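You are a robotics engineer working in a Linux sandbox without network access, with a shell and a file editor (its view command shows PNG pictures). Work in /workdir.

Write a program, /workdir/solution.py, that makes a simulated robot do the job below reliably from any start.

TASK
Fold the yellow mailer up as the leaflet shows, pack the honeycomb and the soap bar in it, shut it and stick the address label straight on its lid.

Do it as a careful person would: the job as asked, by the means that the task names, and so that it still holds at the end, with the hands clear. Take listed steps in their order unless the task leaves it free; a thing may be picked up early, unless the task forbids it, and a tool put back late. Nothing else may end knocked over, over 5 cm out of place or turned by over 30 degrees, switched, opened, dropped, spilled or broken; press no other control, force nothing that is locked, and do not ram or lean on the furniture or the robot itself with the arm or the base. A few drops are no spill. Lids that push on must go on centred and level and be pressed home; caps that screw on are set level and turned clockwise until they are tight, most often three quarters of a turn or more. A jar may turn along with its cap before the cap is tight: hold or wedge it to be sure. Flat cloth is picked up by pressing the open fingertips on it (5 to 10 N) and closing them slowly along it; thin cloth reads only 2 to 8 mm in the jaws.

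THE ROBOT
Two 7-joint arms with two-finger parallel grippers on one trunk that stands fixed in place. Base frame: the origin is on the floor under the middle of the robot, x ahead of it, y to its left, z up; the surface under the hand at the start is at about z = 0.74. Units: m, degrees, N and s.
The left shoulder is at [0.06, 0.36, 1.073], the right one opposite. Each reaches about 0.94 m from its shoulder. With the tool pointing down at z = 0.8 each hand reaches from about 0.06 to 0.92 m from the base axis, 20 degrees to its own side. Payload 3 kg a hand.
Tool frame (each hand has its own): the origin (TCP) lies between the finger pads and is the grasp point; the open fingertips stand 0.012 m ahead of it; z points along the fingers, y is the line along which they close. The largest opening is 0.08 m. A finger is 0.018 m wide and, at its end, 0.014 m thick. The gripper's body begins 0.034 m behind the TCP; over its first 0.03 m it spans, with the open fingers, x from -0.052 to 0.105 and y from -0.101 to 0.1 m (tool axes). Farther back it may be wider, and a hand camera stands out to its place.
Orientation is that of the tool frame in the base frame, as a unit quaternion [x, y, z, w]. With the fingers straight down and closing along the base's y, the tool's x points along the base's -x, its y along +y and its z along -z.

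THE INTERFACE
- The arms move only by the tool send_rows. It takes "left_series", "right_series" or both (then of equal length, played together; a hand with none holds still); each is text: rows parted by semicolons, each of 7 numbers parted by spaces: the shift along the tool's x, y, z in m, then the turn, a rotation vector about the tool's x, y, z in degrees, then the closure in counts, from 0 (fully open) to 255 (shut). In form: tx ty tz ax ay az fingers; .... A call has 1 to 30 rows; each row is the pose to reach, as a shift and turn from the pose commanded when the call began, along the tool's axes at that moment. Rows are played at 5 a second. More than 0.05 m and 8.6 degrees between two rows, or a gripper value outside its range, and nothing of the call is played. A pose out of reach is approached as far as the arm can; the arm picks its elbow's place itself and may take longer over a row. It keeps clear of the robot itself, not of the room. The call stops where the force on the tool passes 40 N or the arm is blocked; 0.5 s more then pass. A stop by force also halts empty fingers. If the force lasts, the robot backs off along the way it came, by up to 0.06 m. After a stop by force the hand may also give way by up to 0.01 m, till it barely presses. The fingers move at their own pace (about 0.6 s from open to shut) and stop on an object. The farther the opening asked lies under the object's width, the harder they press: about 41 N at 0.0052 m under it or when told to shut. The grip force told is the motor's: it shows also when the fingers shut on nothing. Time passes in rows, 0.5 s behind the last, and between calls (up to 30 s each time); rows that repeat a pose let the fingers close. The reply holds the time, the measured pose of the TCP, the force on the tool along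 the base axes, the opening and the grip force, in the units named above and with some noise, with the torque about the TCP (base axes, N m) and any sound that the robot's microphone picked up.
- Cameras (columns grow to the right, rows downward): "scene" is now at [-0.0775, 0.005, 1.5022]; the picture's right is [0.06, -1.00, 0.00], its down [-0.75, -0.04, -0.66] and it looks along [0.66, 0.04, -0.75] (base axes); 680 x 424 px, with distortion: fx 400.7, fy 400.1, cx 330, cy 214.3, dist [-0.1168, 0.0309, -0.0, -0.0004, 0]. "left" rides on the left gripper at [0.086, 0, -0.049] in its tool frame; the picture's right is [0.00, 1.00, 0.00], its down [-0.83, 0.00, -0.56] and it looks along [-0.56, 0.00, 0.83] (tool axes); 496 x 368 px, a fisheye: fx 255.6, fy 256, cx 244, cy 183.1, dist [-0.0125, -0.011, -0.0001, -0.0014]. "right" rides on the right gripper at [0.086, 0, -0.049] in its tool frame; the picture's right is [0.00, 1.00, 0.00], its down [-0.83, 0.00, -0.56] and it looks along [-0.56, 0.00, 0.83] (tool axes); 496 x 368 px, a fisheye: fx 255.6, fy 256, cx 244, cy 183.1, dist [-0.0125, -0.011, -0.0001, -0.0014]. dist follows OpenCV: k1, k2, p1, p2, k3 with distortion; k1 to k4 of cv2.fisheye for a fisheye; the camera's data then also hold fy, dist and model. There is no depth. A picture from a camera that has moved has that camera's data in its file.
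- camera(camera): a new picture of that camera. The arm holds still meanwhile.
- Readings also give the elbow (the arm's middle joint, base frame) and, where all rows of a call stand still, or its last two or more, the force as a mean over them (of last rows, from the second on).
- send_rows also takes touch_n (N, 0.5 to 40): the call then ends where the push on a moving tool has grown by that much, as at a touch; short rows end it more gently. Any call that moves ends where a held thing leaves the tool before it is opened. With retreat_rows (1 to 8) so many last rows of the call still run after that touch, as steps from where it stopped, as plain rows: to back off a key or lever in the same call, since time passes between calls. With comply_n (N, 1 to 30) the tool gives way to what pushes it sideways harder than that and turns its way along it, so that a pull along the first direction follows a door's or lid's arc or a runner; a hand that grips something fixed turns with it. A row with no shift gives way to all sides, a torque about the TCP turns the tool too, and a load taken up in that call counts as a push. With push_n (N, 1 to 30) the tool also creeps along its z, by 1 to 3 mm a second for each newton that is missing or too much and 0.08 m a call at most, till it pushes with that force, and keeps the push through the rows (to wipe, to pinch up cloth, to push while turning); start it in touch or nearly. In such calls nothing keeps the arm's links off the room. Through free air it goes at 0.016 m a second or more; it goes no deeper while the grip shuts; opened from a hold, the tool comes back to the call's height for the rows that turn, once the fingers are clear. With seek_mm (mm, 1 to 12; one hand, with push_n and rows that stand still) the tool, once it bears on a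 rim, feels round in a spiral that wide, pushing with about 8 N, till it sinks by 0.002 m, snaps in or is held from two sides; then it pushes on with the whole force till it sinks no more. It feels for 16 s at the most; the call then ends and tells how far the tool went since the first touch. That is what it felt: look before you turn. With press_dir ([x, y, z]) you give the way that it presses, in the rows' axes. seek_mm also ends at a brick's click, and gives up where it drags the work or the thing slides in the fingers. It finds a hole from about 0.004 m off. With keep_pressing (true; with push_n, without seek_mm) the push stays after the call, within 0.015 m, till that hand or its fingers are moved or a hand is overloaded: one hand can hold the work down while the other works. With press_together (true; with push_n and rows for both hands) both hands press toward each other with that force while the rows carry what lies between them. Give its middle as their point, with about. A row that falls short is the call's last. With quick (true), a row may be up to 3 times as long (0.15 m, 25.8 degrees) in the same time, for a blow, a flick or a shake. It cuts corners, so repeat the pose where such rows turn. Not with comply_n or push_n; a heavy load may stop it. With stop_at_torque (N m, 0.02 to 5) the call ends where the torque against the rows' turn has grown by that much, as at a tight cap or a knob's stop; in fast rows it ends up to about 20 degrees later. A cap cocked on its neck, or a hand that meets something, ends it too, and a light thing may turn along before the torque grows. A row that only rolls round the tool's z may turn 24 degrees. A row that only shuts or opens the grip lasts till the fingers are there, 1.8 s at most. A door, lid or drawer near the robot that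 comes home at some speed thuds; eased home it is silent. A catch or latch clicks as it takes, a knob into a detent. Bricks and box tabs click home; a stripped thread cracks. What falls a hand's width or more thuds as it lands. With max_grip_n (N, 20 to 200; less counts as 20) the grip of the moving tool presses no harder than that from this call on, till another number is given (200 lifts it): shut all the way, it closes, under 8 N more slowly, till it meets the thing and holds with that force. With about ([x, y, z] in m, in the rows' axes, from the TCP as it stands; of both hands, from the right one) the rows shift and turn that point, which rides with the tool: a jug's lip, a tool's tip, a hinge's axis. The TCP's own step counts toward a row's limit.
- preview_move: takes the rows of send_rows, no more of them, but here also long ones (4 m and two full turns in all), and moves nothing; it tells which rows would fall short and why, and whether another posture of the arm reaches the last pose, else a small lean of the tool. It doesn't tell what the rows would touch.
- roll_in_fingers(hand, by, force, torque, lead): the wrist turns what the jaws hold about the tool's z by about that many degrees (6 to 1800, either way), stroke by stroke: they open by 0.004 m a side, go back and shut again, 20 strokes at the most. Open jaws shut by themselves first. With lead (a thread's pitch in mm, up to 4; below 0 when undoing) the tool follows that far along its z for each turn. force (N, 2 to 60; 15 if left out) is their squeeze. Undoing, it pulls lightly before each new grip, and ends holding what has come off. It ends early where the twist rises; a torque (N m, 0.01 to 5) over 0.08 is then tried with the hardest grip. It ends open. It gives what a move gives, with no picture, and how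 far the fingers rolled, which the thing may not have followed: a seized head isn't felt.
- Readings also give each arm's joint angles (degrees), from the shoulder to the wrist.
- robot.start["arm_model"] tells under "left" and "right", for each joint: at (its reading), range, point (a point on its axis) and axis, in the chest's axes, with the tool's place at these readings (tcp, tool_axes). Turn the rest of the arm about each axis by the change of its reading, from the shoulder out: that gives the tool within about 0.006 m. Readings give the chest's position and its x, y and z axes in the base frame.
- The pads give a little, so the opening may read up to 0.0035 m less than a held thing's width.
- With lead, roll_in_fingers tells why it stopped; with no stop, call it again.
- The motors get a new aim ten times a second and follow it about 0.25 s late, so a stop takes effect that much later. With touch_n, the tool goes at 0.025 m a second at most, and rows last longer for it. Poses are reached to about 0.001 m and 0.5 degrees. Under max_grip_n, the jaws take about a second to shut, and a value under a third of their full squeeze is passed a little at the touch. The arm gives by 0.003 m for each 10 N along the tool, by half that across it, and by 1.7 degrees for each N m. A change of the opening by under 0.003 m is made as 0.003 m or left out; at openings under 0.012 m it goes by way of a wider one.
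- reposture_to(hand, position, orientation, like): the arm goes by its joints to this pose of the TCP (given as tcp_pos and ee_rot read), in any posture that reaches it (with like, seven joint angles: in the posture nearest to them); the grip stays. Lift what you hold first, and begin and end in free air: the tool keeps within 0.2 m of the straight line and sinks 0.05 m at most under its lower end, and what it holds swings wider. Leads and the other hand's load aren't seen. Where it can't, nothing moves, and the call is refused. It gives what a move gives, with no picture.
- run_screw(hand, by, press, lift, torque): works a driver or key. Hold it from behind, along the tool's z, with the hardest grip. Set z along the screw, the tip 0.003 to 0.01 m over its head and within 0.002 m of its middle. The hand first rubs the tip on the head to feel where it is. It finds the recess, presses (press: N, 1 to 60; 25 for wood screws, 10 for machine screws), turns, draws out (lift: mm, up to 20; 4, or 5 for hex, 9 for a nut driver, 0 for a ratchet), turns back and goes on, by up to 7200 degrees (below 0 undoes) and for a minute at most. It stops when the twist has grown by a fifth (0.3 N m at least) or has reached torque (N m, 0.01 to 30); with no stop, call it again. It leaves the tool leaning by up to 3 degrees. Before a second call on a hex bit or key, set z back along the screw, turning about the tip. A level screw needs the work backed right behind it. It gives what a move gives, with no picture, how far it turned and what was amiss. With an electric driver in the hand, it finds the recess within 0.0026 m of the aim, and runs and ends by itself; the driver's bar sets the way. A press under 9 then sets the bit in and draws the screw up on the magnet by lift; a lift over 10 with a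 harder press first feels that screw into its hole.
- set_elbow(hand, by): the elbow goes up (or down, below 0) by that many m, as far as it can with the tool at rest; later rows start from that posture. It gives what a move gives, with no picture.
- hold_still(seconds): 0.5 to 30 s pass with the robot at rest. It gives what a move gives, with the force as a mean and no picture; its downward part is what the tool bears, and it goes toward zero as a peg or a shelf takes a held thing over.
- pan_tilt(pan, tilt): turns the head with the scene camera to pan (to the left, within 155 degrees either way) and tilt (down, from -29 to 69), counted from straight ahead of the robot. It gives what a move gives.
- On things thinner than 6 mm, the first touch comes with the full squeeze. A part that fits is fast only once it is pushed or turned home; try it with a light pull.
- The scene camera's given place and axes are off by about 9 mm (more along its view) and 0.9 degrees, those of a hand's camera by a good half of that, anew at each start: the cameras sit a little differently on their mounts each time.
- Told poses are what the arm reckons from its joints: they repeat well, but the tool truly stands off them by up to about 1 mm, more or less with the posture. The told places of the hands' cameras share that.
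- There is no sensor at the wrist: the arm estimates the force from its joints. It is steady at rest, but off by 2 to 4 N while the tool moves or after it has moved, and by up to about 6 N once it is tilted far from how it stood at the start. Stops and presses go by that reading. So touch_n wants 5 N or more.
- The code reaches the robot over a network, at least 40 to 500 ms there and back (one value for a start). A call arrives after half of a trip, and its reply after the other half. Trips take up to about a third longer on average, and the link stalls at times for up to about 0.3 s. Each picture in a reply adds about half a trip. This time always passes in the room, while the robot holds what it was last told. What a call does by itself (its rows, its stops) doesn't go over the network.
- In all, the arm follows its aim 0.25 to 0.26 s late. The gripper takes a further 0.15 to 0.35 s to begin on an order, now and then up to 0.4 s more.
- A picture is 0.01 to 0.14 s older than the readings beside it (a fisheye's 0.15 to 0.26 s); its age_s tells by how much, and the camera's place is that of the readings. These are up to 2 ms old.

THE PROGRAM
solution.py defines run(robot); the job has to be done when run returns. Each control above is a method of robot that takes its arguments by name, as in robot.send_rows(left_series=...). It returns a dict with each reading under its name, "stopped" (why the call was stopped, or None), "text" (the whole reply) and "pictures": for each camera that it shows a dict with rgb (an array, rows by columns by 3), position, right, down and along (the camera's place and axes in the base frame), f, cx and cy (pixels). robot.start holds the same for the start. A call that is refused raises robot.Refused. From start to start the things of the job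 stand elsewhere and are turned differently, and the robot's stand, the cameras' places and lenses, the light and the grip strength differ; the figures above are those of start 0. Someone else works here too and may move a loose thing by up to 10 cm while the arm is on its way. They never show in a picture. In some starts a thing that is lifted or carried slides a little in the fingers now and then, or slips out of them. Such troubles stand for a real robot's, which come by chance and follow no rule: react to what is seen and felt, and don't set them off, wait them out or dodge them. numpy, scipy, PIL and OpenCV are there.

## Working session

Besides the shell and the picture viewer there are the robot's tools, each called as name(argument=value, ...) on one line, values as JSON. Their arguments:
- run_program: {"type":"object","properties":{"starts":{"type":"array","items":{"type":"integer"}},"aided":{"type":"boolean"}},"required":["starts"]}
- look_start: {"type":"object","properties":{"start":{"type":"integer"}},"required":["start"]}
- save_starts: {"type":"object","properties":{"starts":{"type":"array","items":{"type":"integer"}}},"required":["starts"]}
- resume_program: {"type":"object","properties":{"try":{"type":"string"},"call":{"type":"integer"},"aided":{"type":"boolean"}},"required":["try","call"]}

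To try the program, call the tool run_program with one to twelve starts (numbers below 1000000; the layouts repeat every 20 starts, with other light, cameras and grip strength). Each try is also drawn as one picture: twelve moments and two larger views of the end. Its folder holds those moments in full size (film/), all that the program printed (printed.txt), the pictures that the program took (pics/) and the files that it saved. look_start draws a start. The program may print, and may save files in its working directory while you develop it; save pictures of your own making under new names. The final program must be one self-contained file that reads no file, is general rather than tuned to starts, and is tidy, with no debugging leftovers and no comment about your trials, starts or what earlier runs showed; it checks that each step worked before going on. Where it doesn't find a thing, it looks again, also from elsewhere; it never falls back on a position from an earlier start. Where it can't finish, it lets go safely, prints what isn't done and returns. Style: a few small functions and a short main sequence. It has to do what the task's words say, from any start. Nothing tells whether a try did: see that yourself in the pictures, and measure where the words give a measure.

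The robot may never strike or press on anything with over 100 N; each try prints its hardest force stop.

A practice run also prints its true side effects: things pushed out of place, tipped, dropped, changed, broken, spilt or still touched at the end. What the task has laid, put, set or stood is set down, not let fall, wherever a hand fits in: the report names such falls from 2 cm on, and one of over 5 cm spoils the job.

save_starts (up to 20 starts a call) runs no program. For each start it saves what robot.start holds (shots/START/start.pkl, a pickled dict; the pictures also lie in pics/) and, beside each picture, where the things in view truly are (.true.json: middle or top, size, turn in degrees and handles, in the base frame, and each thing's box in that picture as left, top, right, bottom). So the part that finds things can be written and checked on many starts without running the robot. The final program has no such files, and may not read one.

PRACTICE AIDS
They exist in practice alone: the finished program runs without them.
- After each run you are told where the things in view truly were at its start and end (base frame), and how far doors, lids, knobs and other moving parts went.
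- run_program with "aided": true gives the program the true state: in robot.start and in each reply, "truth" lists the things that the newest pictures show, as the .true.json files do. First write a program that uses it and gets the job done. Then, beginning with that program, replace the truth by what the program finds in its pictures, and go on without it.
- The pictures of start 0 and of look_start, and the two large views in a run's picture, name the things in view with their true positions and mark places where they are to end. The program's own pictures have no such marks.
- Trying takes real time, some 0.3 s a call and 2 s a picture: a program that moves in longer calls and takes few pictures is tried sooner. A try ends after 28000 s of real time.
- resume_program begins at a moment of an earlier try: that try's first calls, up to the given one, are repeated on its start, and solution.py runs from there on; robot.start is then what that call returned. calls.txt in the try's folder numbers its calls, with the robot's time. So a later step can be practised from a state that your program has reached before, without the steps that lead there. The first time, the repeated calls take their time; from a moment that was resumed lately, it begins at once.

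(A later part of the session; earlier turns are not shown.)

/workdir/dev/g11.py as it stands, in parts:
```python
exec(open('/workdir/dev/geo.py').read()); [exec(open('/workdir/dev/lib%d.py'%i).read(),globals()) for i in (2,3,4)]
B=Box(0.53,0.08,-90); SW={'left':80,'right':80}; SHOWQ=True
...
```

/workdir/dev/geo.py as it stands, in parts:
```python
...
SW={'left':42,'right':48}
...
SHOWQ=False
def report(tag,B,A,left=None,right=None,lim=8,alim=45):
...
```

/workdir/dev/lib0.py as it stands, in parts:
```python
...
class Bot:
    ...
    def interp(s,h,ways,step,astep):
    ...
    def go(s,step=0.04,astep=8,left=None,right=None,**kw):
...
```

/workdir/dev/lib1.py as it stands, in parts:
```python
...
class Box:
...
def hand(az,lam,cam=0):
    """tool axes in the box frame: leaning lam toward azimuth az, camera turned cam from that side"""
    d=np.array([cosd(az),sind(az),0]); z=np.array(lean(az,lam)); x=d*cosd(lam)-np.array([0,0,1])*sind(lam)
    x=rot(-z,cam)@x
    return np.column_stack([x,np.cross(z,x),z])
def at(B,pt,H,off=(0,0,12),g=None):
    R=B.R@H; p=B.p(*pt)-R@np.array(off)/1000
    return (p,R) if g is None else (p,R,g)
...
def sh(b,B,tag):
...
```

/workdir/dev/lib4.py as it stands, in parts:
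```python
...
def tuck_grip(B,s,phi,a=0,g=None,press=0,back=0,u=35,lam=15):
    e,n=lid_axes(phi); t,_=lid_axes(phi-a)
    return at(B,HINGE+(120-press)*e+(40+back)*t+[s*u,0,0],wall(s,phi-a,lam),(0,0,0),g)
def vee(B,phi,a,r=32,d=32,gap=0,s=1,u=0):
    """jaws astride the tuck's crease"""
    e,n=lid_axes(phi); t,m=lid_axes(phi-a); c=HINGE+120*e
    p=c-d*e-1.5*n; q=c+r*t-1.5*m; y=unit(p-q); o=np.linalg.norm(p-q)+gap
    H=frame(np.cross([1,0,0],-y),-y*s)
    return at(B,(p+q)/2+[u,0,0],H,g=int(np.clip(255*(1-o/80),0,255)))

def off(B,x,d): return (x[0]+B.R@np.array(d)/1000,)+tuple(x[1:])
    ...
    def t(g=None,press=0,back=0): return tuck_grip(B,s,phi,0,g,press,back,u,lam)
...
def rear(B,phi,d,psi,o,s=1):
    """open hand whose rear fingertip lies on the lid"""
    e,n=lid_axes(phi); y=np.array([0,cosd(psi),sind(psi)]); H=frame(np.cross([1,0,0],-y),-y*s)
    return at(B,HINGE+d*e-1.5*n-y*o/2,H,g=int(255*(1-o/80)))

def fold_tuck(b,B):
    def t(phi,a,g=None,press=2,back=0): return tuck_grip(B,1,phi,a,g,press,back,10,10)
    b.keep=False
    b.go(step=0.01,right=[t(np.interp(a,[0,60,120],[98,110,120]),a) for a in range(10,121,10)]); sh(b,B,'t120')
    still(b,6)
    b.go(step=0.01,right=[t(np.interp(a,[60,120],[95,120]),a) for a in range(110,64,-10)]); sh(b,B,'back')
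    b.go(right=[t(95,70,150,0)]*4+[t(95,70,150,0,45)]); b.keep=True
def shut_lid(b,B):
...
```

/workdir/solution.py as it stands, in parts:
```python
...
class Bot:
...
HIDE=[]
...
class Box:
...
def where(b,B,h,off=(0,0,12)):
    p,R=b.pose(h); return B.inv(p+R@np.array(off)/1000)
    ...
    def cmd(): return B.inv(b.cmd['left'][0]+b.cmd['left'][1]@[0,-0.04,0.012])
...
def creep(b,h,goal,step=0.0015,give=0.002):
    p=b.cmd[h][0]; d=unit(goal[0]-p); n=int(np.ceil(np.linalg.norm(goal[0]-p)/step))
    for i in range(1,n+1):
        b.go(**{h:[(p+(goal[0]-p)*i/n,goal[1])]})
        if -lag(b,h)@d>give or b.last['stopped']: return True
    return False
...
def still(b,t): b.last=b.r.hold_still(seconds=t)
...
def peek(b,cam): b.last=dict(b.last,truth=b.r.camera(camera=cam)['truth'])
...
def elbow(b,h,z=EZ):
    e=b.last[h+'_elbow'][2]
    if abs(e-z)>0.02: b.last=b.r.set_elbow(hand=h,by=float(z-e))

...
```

resume_program(try="054_start0", call=180, aided=true)

```text
start 0: the program ran to its end; ended at 549 s after 86 calls; force stops 0; side effects: hp box flap is still touched; picture: runs/059_start0/film.png
truly, at the start (base frame, m): yellow mailer middle [0.515, 0.03, 0.741], turned -97.0 degrees; honeycomb middle [0.651, 0.3, 0.75], turned 115.0 degrees; yellow mailer inside top [0.519, 0.029, 0.743], turned -97.0 degrees; soap bar middle [0.652, 0.439, 0.749], turned 99.0 degrees; address label middle [0.5, -0.268, 0.815], turned -104.0 degrees; yellow mailer left inner wall middle [0.539, 0.218, 0.741], turned to 0.0 degrees (shut 90.0, open 0.0); yellow mailer left wall top middle [0.535, 0.184, 0.741], turned to 0.0 degrees (shut 90.0, open 0.0); yellow mailer left outer wall middle [0.53, 0.149, 0.741], turned to 0.0 degrees (shut 90.0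, open 0.0); yellow mailer right front ear middle [0.409, -0.069, 0.741], turned to -0.0 degrees (shut 90.0, open 0.0); yellow mailer left front ear middle [0.438, 0.153, 0.741], turned to -0.0 degrees (shut 90.0, open 0.0); yellow mailer right outer wall middle [0.499, -0.089, 0.741], turned to 0.0 degrees (shut 90.0, open 0.0); yellow mailer front wall middle [0.423, 0.042, 0.741], turned to 0.0 degrees (shut 90.0, open 0.0); yellow mailer left back ear middle [0.62, 0.13, 0.741], turned to 0.0 degrees (shut 90.0, open 0.0); yellow mailer right wall top middle [0.494, -0.124, 0.741], turned to 0.0 degrees (shut 90.0, open 0.0); yellow mailer right inner wall middle [0.49, -0.158, 0.741], turned to 0.0 degrees (shut 90.0, open 0.0); yellow mailer right back ear middle [0.591, -0.093, 0.741], turned to 0.0 degrees (shut 90.0, open 0.0)
truly, at the end (base frame, m): yellow mailer middle [0.453, 0.08, 0.742], turned -89.0 degrees; honeycomb middle [0.449, 0.104, 0.754], turned 180.0 degrees; yellow mailer inside top [0.457, 0.08, 0.743], turned -89.0 degrees; soap bar middle [0.47, 0.05, 0.752], turned -175.0 degrees; address label middle [0.488, -0.282, 0.815], turned -93.0 degrees; yellow mailer lid middle [0.513, 0.081, 0.864], turned to -0.9 degrees (shut 90.0, open 0.0); yellow mailer tuck flap middle [0.485, 0.08, 0.923], turned to 91.7 degrees (shut 90.0, open 0.0); yellow mailer left lid wing middle [0.488, 0.154, 0.865], turned to 98.4 degrees (shut 90.0, open 0.0); yellow mailer right lid wing middle [0.491, 0.005, 0.865], turned to 92.8 degrees (shut 90.0, open 0.0); yellow mailer back wall middle [0.514, 0.081, 0.773], turned to 91.0 degrees (shut 90.0, open 0.0); yellow mailer right wall top middle [0.455, -0.005, 0.805], turned to 88.7 degrees (shut 90.0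, open 0.0); yellow mailer left wall top middle [0.451, 0.165, 0.804], turned to 91.6 degrees (shut 90.0, open 0.0); yellow mailer right inner wall middle [0.455, -0.002, 0.774], turned to 90.6 degrees (shut 90.0, open 0.0); yellow mailer left inner wall middle [0.451, 0.161, 0.773], turned to 87.7 degrees (shut 90.0, open 0.0); yellow mailer right outer wall middle [0.455, -0.009, 0.773], turned to 89.6 degrees (shut 90.0, open 0.0); yellow mailer left outer wall middle [0.451, 0.168, 0.773], turned to 89.6 degrees (shut 90.0, open 0.0)
truly, parts that move: yellow mailer left inner wall turns from 90 (shut) to 0 (open) degrees: 0 at the start, 0 to 87.7 on the way, 87.7 at the end; yellow mailer left wall top turns from 90 (shut) to 0 (open) degrees: 0 at the start, 0 to 91.8 on the way, 91.6 at the end; yellow mailer left outer wall turns from 90 (shut) to 0 (open) degrees: 0 at the start, 0 to 89.6 on the way, 89.6 at the end; yellow mailer right front ear turns from 90 (shut) to 0 (open) degrees: -0 at the start, -0 to 90 on the way, 89.5 at the end; yellow mailer left front ear turns from 90 (shut) to 0 (open) degrees: -0 at the start, -0 to -0 on the way, -0 at the end; yellow mailer right outer wall turns from 90 (shut) to 0 (open) degrees: 0 at the start, 0 to 90.4 on the way, 89.6 at the end; yellow mailer front wall turns from 90 (shut) to 0 (open) degrees: 0 at the start, 0 to 90.1 on the way, 89.5 at the end; yellow mailer left back ear turns from 90 (shut) to 0 (open) degrees: 0 at the start, 0 to 0 on the way, 0 at the end
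press   l e[1,1,0] F[-2,-2,0] r e[-1,0,5] F[4,-2,14] Rt=89 lid=-13 rw=-1 | [0.521, 0.081, 0.741] y-89 t0
press   l e[1,1,-1] F[-1,-2,1] r e[0,1,-1] F[1,-2,0] Rt=89 lw=1 rw=-1 tuck=0 | [0.521, 0.081, 0.741] y-89 t0
strut   l e[0,2,1] F[-1,0,6] r e[0,0,-1] F[2,-2,1] Rt=89 lid=-9 lw=1 rw=-1 tuck=1 | [0.521, 0.08, 0.741] y-89 t0
0.0027
w40     l e[0,2,1] F[0,-2,4] r e[0,0,-1] F[1,1,-1] Rt=89 lid=-11 lw=1 rw=38 tuck=2 | [0.519, 0.081, 0.741] y-89 t0
w100    l e[-1,2,1] F[0,-1,5] r e[0,0,-1] F[3,-1,2] Rt=89 lid=-12 lw=1 rw=99 tuck=3 | [0.518, 0.081, 0.742] y-89 t0
w162    l e[-1,2,1] F[-1,0,6] r e[0,-1,0] F[0,-1,0] Rt=89 lid=-12 lw=1 rw=158 tuck=3 | [0.518, 0.08, 0.741] y-89 t0
w off   l e[0,2,1] F[-1,-1,6] r e[0,0,-1] F[2,-1,0] Rt=89 lid=-12 lw=1 rw=93 tuck=3 | [0.518, 0.08, 0.741] y-89 t0
strut   l e[0,1,0] F[0,-2,2] r e[0,1,1] F[0,0,6] Rt=89 lid=-10 lw=1 rw=93 tuck=2 | [0.518, 0.08, 0.741] y-89 t0
0.0027
w40     l e[-1,1,-1] F[-5,0,0] r e[0,0,1] F[1,-1,5] Rt=89 lid=-11 lw=31 rw=93 tuck=1 | [0.518, 0.079, 0.741] y-88 t0
w100    l e[0,1,0] F[-6,3,-2] r e[1,1,1] F[2,1,6] Rt=89 lid=-11 lw=96 rw=93 tuck=2 | [0.517, 0.079, 0.741] y-89 t0
w162    l e[0,2,-1] F[-5,-3,1] r e[1,1,0] F[3,1,5] Rt=89 lid=-11 lw=167 rw=93 tuck=3 | [0.517, 0.079, 0.742] y-89 t0
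w off   l e[0,1,-1] F[0,-1,0] r e[0,0,1] F[2,0,5] Rt=89 lid=-10 lw=99 rw=93 tuck=2 | [0.518, 0.08, 0.741] y-89 t0
t120    l e[1,0,0] F[0,-1,2] r e[-1,1,6] F[1,3,16] Rt=89 lid=-16 lw=99 rw=93 tuck=116 | [0.52, 0.08, 0.751] y-89 t9
back    l e[1,0,0] F[0,-1,2] r e[-1,0,1] F[-1,2,5] Rt=89 lid=-12 lw=99 rw=93 tuck=73 | [0.518, 0.08, 0.741] y-89 t0
over    l e[1,0,0] F[0,-1,-1] r e[0,0,-1] F[1,0,2] Rt=89 lid=-10 lw=99 rw=93 tuck=68 | [0.518, 0.08, 0.741] y-89 t0
p75     l e[1,0,0] F[0,-1,-1] r e[0,0,-1] F[2,-1,1] Rt=89 lid=10 lw=99 rw=93 tuck=68 | [0.513, 0.08, 0.741] y-89 t0
p65     l e[1,0,0] F[0,-1,-1] r e[0,1,0] F[2,1,4] Rt=89 lid=19 lw=99 rw=93 tuck=68 | [0.512, 0.08, 0.741] y-89 t0
p50     l e[1,0,0] F[0,-1,0] r e[0,0,-1] F[3,-1,3] Rt=89 lid=17 lw=98 rw=93 tuck=68 | [0.483, 0.08, 0.741] y-89 t0
v50 66  l e[0,0,0] F[0,-1,0] r e[0,0,0] F[2,-1,2] Rt=89 lid=1 lw=98 rw=93 tuck=77 | [0.465, 0.08, 0.741] y-89 t0
      ! stopped in row 5 (right hand): the held thing left the tool; the commanded pose is now the measured one
v46 85  l e[0,0,0] F[0,-2,1] r e[-1,0,10] F[7,-2,20] Rt=89 lid=-1 lw=98 rw=93 tuck=92 | [0.453, 0.08, 0.742] y-89 t0
```

View /workdir/runs/059_start0/film.png

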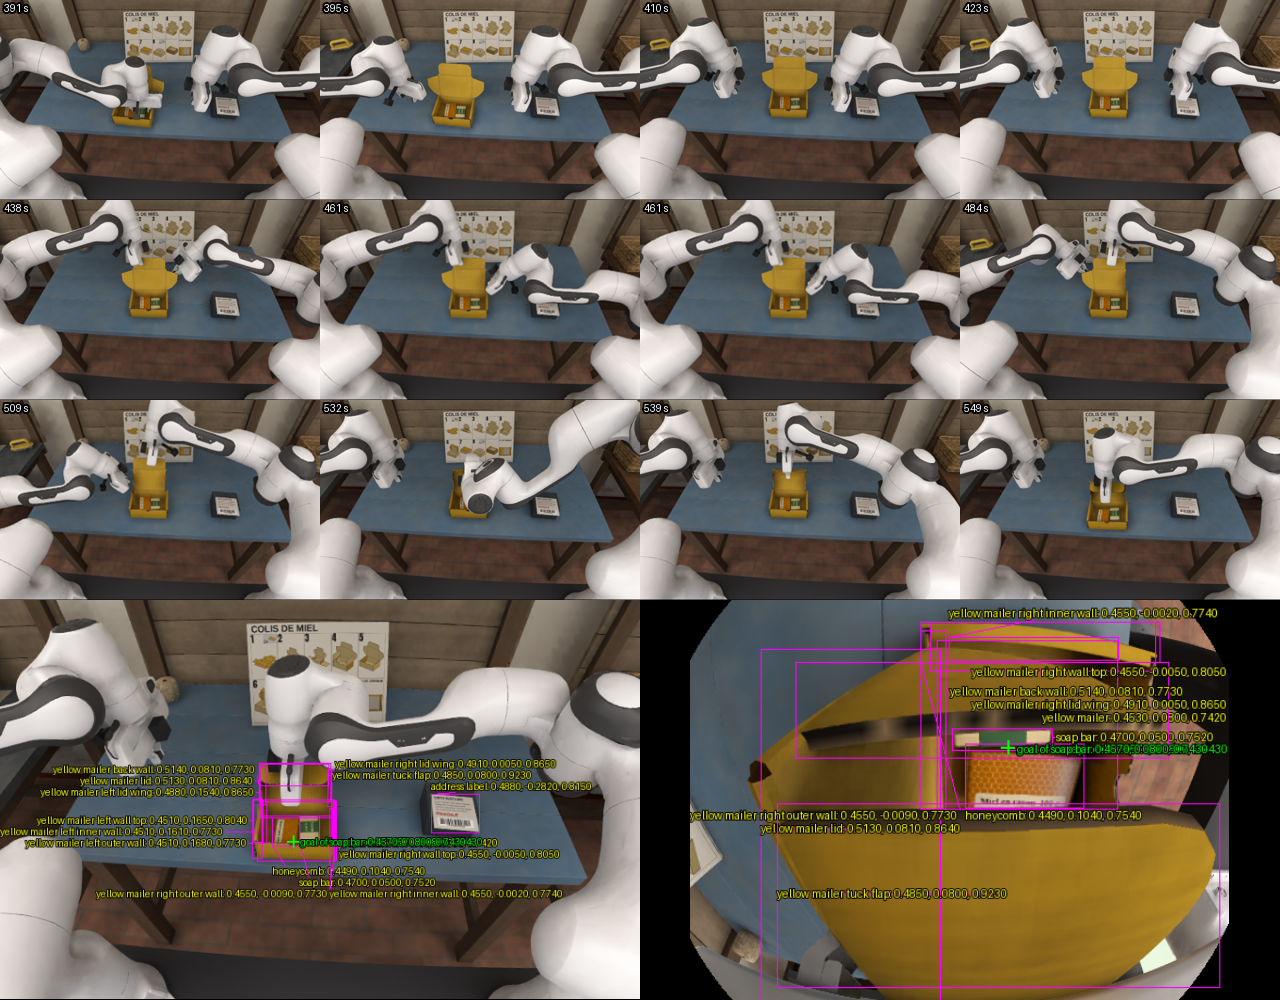

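```bash
cd /workdir
python3 - <<'E'
s=open('dev/lib4.py').read()
s=s.replace("t(np.interp(a,[0,60,120],[98,110,120]),a) for a in range(10,121,10)","t(np.interp(a,[0,60,120],[98,110,130]),a,None,1) for a in range(10,121,10)").replace("t(np.interp(a,[60,120],[95,120]),a) for a in range(110,64,-10)","t(np.interp(a,[70,120],[100,130]),a,None,1) for a in range(110,64,-10)").replace("t(95,70,","t(100,70,")
s+='''
def press_wall(b,B,w=60.5):
    f=lambda w:at(B,(-93,0,w),hand(180,15),g=255)
    b.go(left=[off(B,f(90),(-60,0,40)),f(72)]); b.go(step=0.003,left=[f(w)]*2); sh(b,B,'pw')
'''
open('dev/lib4.py','w').write(s)
E
cat > dev/g12.py <<'E'
exec(open('/workdir/dev/geo.py').read()); [exec(open('/workdir/dev/lib%d.py'%i).read(),globals()) for i in (2,3,4)]
B=Box(0.53,0.08,-90); SW={'left':85,'right':75}; SHOWQ=False
S={'F':90,'B':89,'lbe':90,'lfe':90,'rbe':90,'rfe':90,'Lo':90,'Lt':90,'Li':90,'Ro':90,'Rt':90,'Ri':90,'lw':95,'rw':95}
L=(at(B,(-93,0,65.2),hand(180,15)),0)
for phi,a in ((98,0),(110,60),(120,90),(130,120),(120,120)):
    report('T %d %d'%(phi,a),B,dict(S,lid=91-phi,tuck=a),left=L,right=(tuck_grip(B,1,phi,a,u=10,lam=10),3),lim=9,alim=80)
for v in (rear(B,112,108,-15,80),rear(B,70,98,-12,80),vee(B,46,85,36,30),vee(B,21,112,32,30),rear(B,0,92,0,70)):
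    report('V',B,None,left=L,right=(v,80*(1-v[2]/255)),lim=10,alim=90)
E
python3 dev/g12.py; grep -n "" runs/059_start0/calls.txt | sed -n '232,246p'
```

```text
T 98 0: l.conn/lw 2 l.fin/Lo 1 l.fin/Lt 1 l.fin/Li 3 r.fin/tuck -0 | 
T 110 60: l.fin/Lo 1 l.fin/Lt 1 l.fin/Li 3 r.fin/tuck -0 | 
T 120 90: l.fin/Lo 1 l.fin/Lt 1 l.fin/Li 3 r.fin/tuck -0 | conn-conn 52 conn-body 55
T 130 120: l.fin/Lo 1 l.fin/Lt 1 l.fin/Li 3 r.fin/tuck -0 | conn-conn 36 conn-l7 51
T 120 120: l.fin/Lo 1 l.fin/Lt 1 l.fin/Li 3 r.fin/tuck -0 | conn-conn 31 conn-l7 48
V: | body-conn 60
V: | l7-conn 35 l6-conn 42
V: | conn-conn 22 l7-conn 29
V: | body-conn 36 conn-conn 44
V: | conn-body 35 body-conn 36
232:232 486.8 s set_elbow
233:233 488.3 s send_rows
234:234 489.6 s set_elbow
235:235 491.0 s send_rows
236:236 492.2 s set_elbow
237:237 493.1 s send_rows
238:238 494.6 s send_rows
239:239 495.8 s set_elbow
240:240 497.1 s send_rows
241:241 503.7 s hold_still
242:242 505.4 s send_rows
243:243 506.6 s set_elbow
244:244 508.1 s send_rows
245:245 509.2 s set_elbow
246:246 511.3 s send_rows
```

```bash
cd /workdir; cat >> dev/lib4.py <<'E'
def press_wall(b,B):
    f=lambda w:at(B,(-92,0,w),hand(180,40),g=255)
    b.go(left=[off(B,f(90),(-60,0,40)),f(72)]); elbow(b,'left'); creep(b,'left',f(52),0.002,0.0035); sh(b,B,'pw'); print(where(b,B,'left'))
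E
cat > dev/e38.py <<'E'
HIDE+='F B lfe rfe lbe rbe Lo Lt Li Ro Ri Rt'.split()
def run(robot):
    b=Bot(robot); b.grip['right']=255; b.grip['left']=255; B=Box(0.521,0.08,-89)
    b.cmd['right']=tuck_grip(B,1,98,0,None,2,0,10,10)
    press_wall(b,B)
    fold_tuck(b,B); shut_lid(b,B)
    b.go(left=[at(B,(-200,0,150),hand(180,20))]); still(b,3); peek(b,'scene'); sh(b,B,'end')
E
cat dev/lib[0-4].py dev/e38.py > solution.py; sed -n '246,252p' runs/059_start0/calls.txt
```

```text
246 511.3 s send_rows
247 512.5 s set_elbow
248 513.8 s send_rows
249 514.8 s send_rows
250 516.7 s send_rows
251 519.6 s send_rows
252 520.7 s send_rows
```

resume_program(try="059_start0", call=249, aided=true)

```text
start 0: the program ran to its end; ended at 598 s after 46 calls; force stops 0; side effects: none; picture: runs/060_start0/film.png
truly, at the start (base frame, m): yellow mailer middle [0.515, 0.03, 0.741], turned -97.0 degrees; honeycomb middle [0.651, 0.3, 0.75], turned 115.0 degrees; yellow mailer inside top [0.519, 0.029, 0.743], turned -97.0 degrees; soap bar middle [0.652, 0.439, 0.749], turned 99.0 degrees; address label middle [0.5, -0.268, 0.815], turned -104.0 degrees; yellow mailer left inner wall middle [0.539, 0.218, 0.741], turned to 0.0 degrees (shut 90.0, open 0.0); yellow mailer left wall top middle [0.535, 0.184, 0.741], turned to 0.0 degrees (shut 90.0, open 0.0); yellow mailer left outer wall middle [0.53, 0.149, 0.741], turned to 0.0 degrees (shut 90.0, open 0.0); yellow mailer right front ear middle [0.409, -0.069, 0.741], turned to -0.0 degrees (shut 90.0, open 0.0); yellow mailer left front ear middle [0.438, 0.153, 0.741], turned to -0.0 degrees (shut 90.0, open 0.0); yellow mailer right outer wall middle [0.499, -0.089, 0.741], turned to 0.0 degrees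 (shut 90.0, open 0.0); yellow mailer front wall middle [0.423, 0.042, 0.741], turned to 0.0 degrees (shut 90.0, open 0.0); yellow mailer left back ear middle [0.62, 0.13, 0.741], turned to 0.0 degrees (shut 90.0, open 0.0); yellow mailer right wall top middle [0.494, -0.124, 0.741], turned to 0.0 degrees (shut 90.0, open 0.0); yellow mailer right inner wall middle [0.49, -0.158, 0.741], turned to 0.0 degrees (shut 90.0, open 0.0); yellow mailer right back ear middle [0.591, -0.093, 0.741], turned to 0.0 degrees (shut 90.0, open 0.0)
truly, at the end (base frame, m): yellow mailer middle [0.518, 0.079, 0.741], turned -89.0 degrees; honeycomb middle [0.531, 0.102, 0.753], turned -174.0 degrees; soap bar middle [0.532, 0.05, 0.752], turned -175.0 degrees; address label middle [0.488, -0.282, 0.815], turned -93.0 degrees; yellow mailer left wall top middle [0.517, 0.164, 0.804], turned to 91.5 degrees (shut 90.0, open 0.0); yellow mailer left outer wall middle [0.517, 0.168, 0.773], turned to 89.6 degrees (shut 90.0, open 0.0); yellow mailer left inner wall middle [0.517, 0.16, 0.773], turned to 87.9 degrees (shut 90.0, open 0.0); yellow mailer right wall top middle [0.52, -0.006, 0.805], turned to 88.7 degrees (shut 90.0, open 0.0); yellow mailer right outer wall middle [0.52, -0.01, 0.773], turned to 89.6 degrees (shut 90.0, open 0.0); yellow mailer right lid wing middle [0.52, 0.003, 0.779], turned to 92.9 degrees (shut 90.0, open 0.0); yellow mailer lid middle [0.519, 0.079, 0.802], turned to 91.1 degrees (shut 90.0, open 0.0); yellow mailer right inner wall middle [0.52, -0.002, 0.774], turned to 90.6 degrees (shut 90.0, open 0.0); yellow mailer right front ear middle [0.485, -0.007, 0.772], turned to 89.5 degrees (shut 90.0, open 0.0); yellow mailer back wall middle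 [0.579, 0.08, 0.773], turned to 91.0 degrees (shut 90.0, open 0.0); yellow mailer front wall middle [0.456, 0.078, 0.773], turned to 89.3 degrees (shut 90.0, open 0.0); label feeder middle [0.521, -0.284, 0.777], turned -93.0 degrees
truly, parts that move: yellow mailer left inner wall turns from 90 (shut) to 0 (open) degrees: 0 at the start, 0 to 87.9 on the way, 87.9 at the end; yellow mailer left wall top turns from 90 (shut) to 0 (open) degrees: 0 at the start, 0 to 91.8 on the way, 91.5 at the end; yellow mailer left outer wall turns from 90 (shut) to 0 (open) degrees: 0 at the start, 0 to 90.4 on the way, 89.6 at the end; yellow mailer right front ear turns from 90 (shut) to 0 (open) degrees: -0 at the start, -0 to 90 on the way, 89.5 at the end; yellow mailer left front ear turns from 90 (shut) to 0 (open) degrees: -0 at the start, -0 to -0 on the way, -0 at the end; yellow mailer right outer wall turns from 90 (shut) to 0 (open) degrees: 0 at the start, 0 to 90.4 on the way, 89.6 at the end; yellow mailer front wall turns from 90 (shut) to 0 (open) degrees: 0 at the start, 0 to 90.1 on the way, 89.3 at the end; yellow mailer left back ear turns from 90 (shut) to 0 (open) degrees: 0 at the start, 0 to 0 on the way, 0 at the end
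pw      l e[-1,1,5] F[-3,-3,15] r e[-1,0,1] F[1,1,5] lid=-10 rw=93 tuck=2 | [0.518, 0.08, 0.741] y-89 t0
[-93.2684   0.7775  61.0244]
t120    l e[-1,1,5] F[-3,-1,14] r e[-1,-1,6] F[0,-1,18] lid=-36 rw=93 tuck=116 | [0.518, 0.08, 0.741] y-89 t0
back    l e[-1,1,5] F[-3,-2,14] r e[-1,-1,0] F[0,1,6] lid=-13 rw=93 tuck=73 | [0.518, 0.08, 0.741] y-89 t0
over    l e[-1,1,4] F[-4,1,13] r e[-1,0,-1] F[2,-2,0] lid=-13 lw=99 rw=93 tuck=68 | [0.518, 0.08, 0.741] y-89 t0
p75     l e[-1,1,4] F[-4,1,13] r e[0,0,-1] F[1,0,2] lid=11 lw=99 rw=93 tuck=68 | [0.518, 0.08, 0.741] y-89 t0
p65     l e[-1,1,4] F[-4,1,13] r e[-1,0,0] F[2,2,3] lid=22 lw=99 rw=93 tuck=68 | [0.518, 0.08, 0.741] y-89 t0
p50     l e[-1,1,4] F[-4,1,12] r e[-1,0,0] F[2,0,2] lid=37 lw=99 rw=93 tuck=68 | [0.518, 0.08, 0.741] y-89 t0
v50 66  l e[-1,1,4] F[-2,1,13] r e[-1,0,-1] F[1,-1,1] lid=37 lw=98 rw=93 tuck=74 | [0.518, 0.079, 0.741] y-89 t0
v46 85  l e[-1,1,4] F[-2,1,13] r e[0,-1,-1] F[1,0,2] lid=42 lw=98 rw=93 tuck=93 | [0.518, 0.079, 0.741] y-89 t0
v42 100 l e[-1,1,4] F[-2,1,13] r e[0,-1,0] F[1,0,2] lid=46 lw=98 rw=93 tuck=108 | [0.518, 0.079, 0.741] y-89 t0
v36 114 l e[-1,1,4] F[-2,1,13] r e[-1,-2,0] F[-2,-3,2] lid=54 lw=98 rw=93 tuck=116 | [0.518, 0.079, 0.741] y-89 t0
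v28 114 l e[-1,1,4] F[-2,1,12] r e[-1,-2,0] F[1,-4,4] lid=62 lw=98 rw=93 tuck=116 | [0.518, 0.079, 0.741] y-89 t0
v21 112 l e[-1,1,4] F[-3,1,12] r e[-1,-1,0] F[1,-3,3] lid=69 lw=98 rw=93 tuck=115 | [0.518, 0.079, 0.741] y-89 t0
r20     l e[-1,1,4] F[-3,1,12] r e[-1,0,0] F[2,-1,3] lid=69 lw=98 rw=93 tuck=103 | [0.518, 0.079, 0.741] y-89 t0
r17     l e[-1,1,4] F[-3,0,12] r e[-1,-1,0] F[3,0,3] lid=72 lw=98 rw=93 tuck=102 | [0.518, 0.079, 0.741] y-89 t0
r10     l e[-1,1,4] F[-3,1,12] r e[-1,-1,0] F[2,0,2] lid=79 lw=98 rw=93 tuck=99 | [0.518, 0.079, 0.741] y-89 t0
r4      l e[-1,1,4] F[-3,1,12] r e[-1,-1,-1] F[3,-1,2] lid=86 lw=98 rw=93 tuck=94 | [0.518, 0.079, 0.741] y-89 t0
r0      l e[-1,1,4] F[-3,1,12] r e[-1,0,0] F[2,0,3] lid=90 lw=98 rw=93 tuck=90 | [0.518, 0.079, 0.741] y-89 t0
r-1     l e[-1,1,4] F[-3,1,12] r e[-1,0,0] F[3,0,5] lid=91 lw=98 rw=93 tuck=88 | [0.518, 0.079, 0.741] y-89 t0
free    l e[-1,1,4] F[-4,1,12] r e[-1,-1,-1] F[1,-1,0] lid=91 rw=93 tuck=88 | [0.518, 0.079, 0.741] y-89 t0
end     l e[0,0,0] F[0,-1,0] r e[-1,0,-1] F[2,0,1] lid=91 rw=93 tuck=88 | [0.518, 0.079, 0.741] y-89 t0
```

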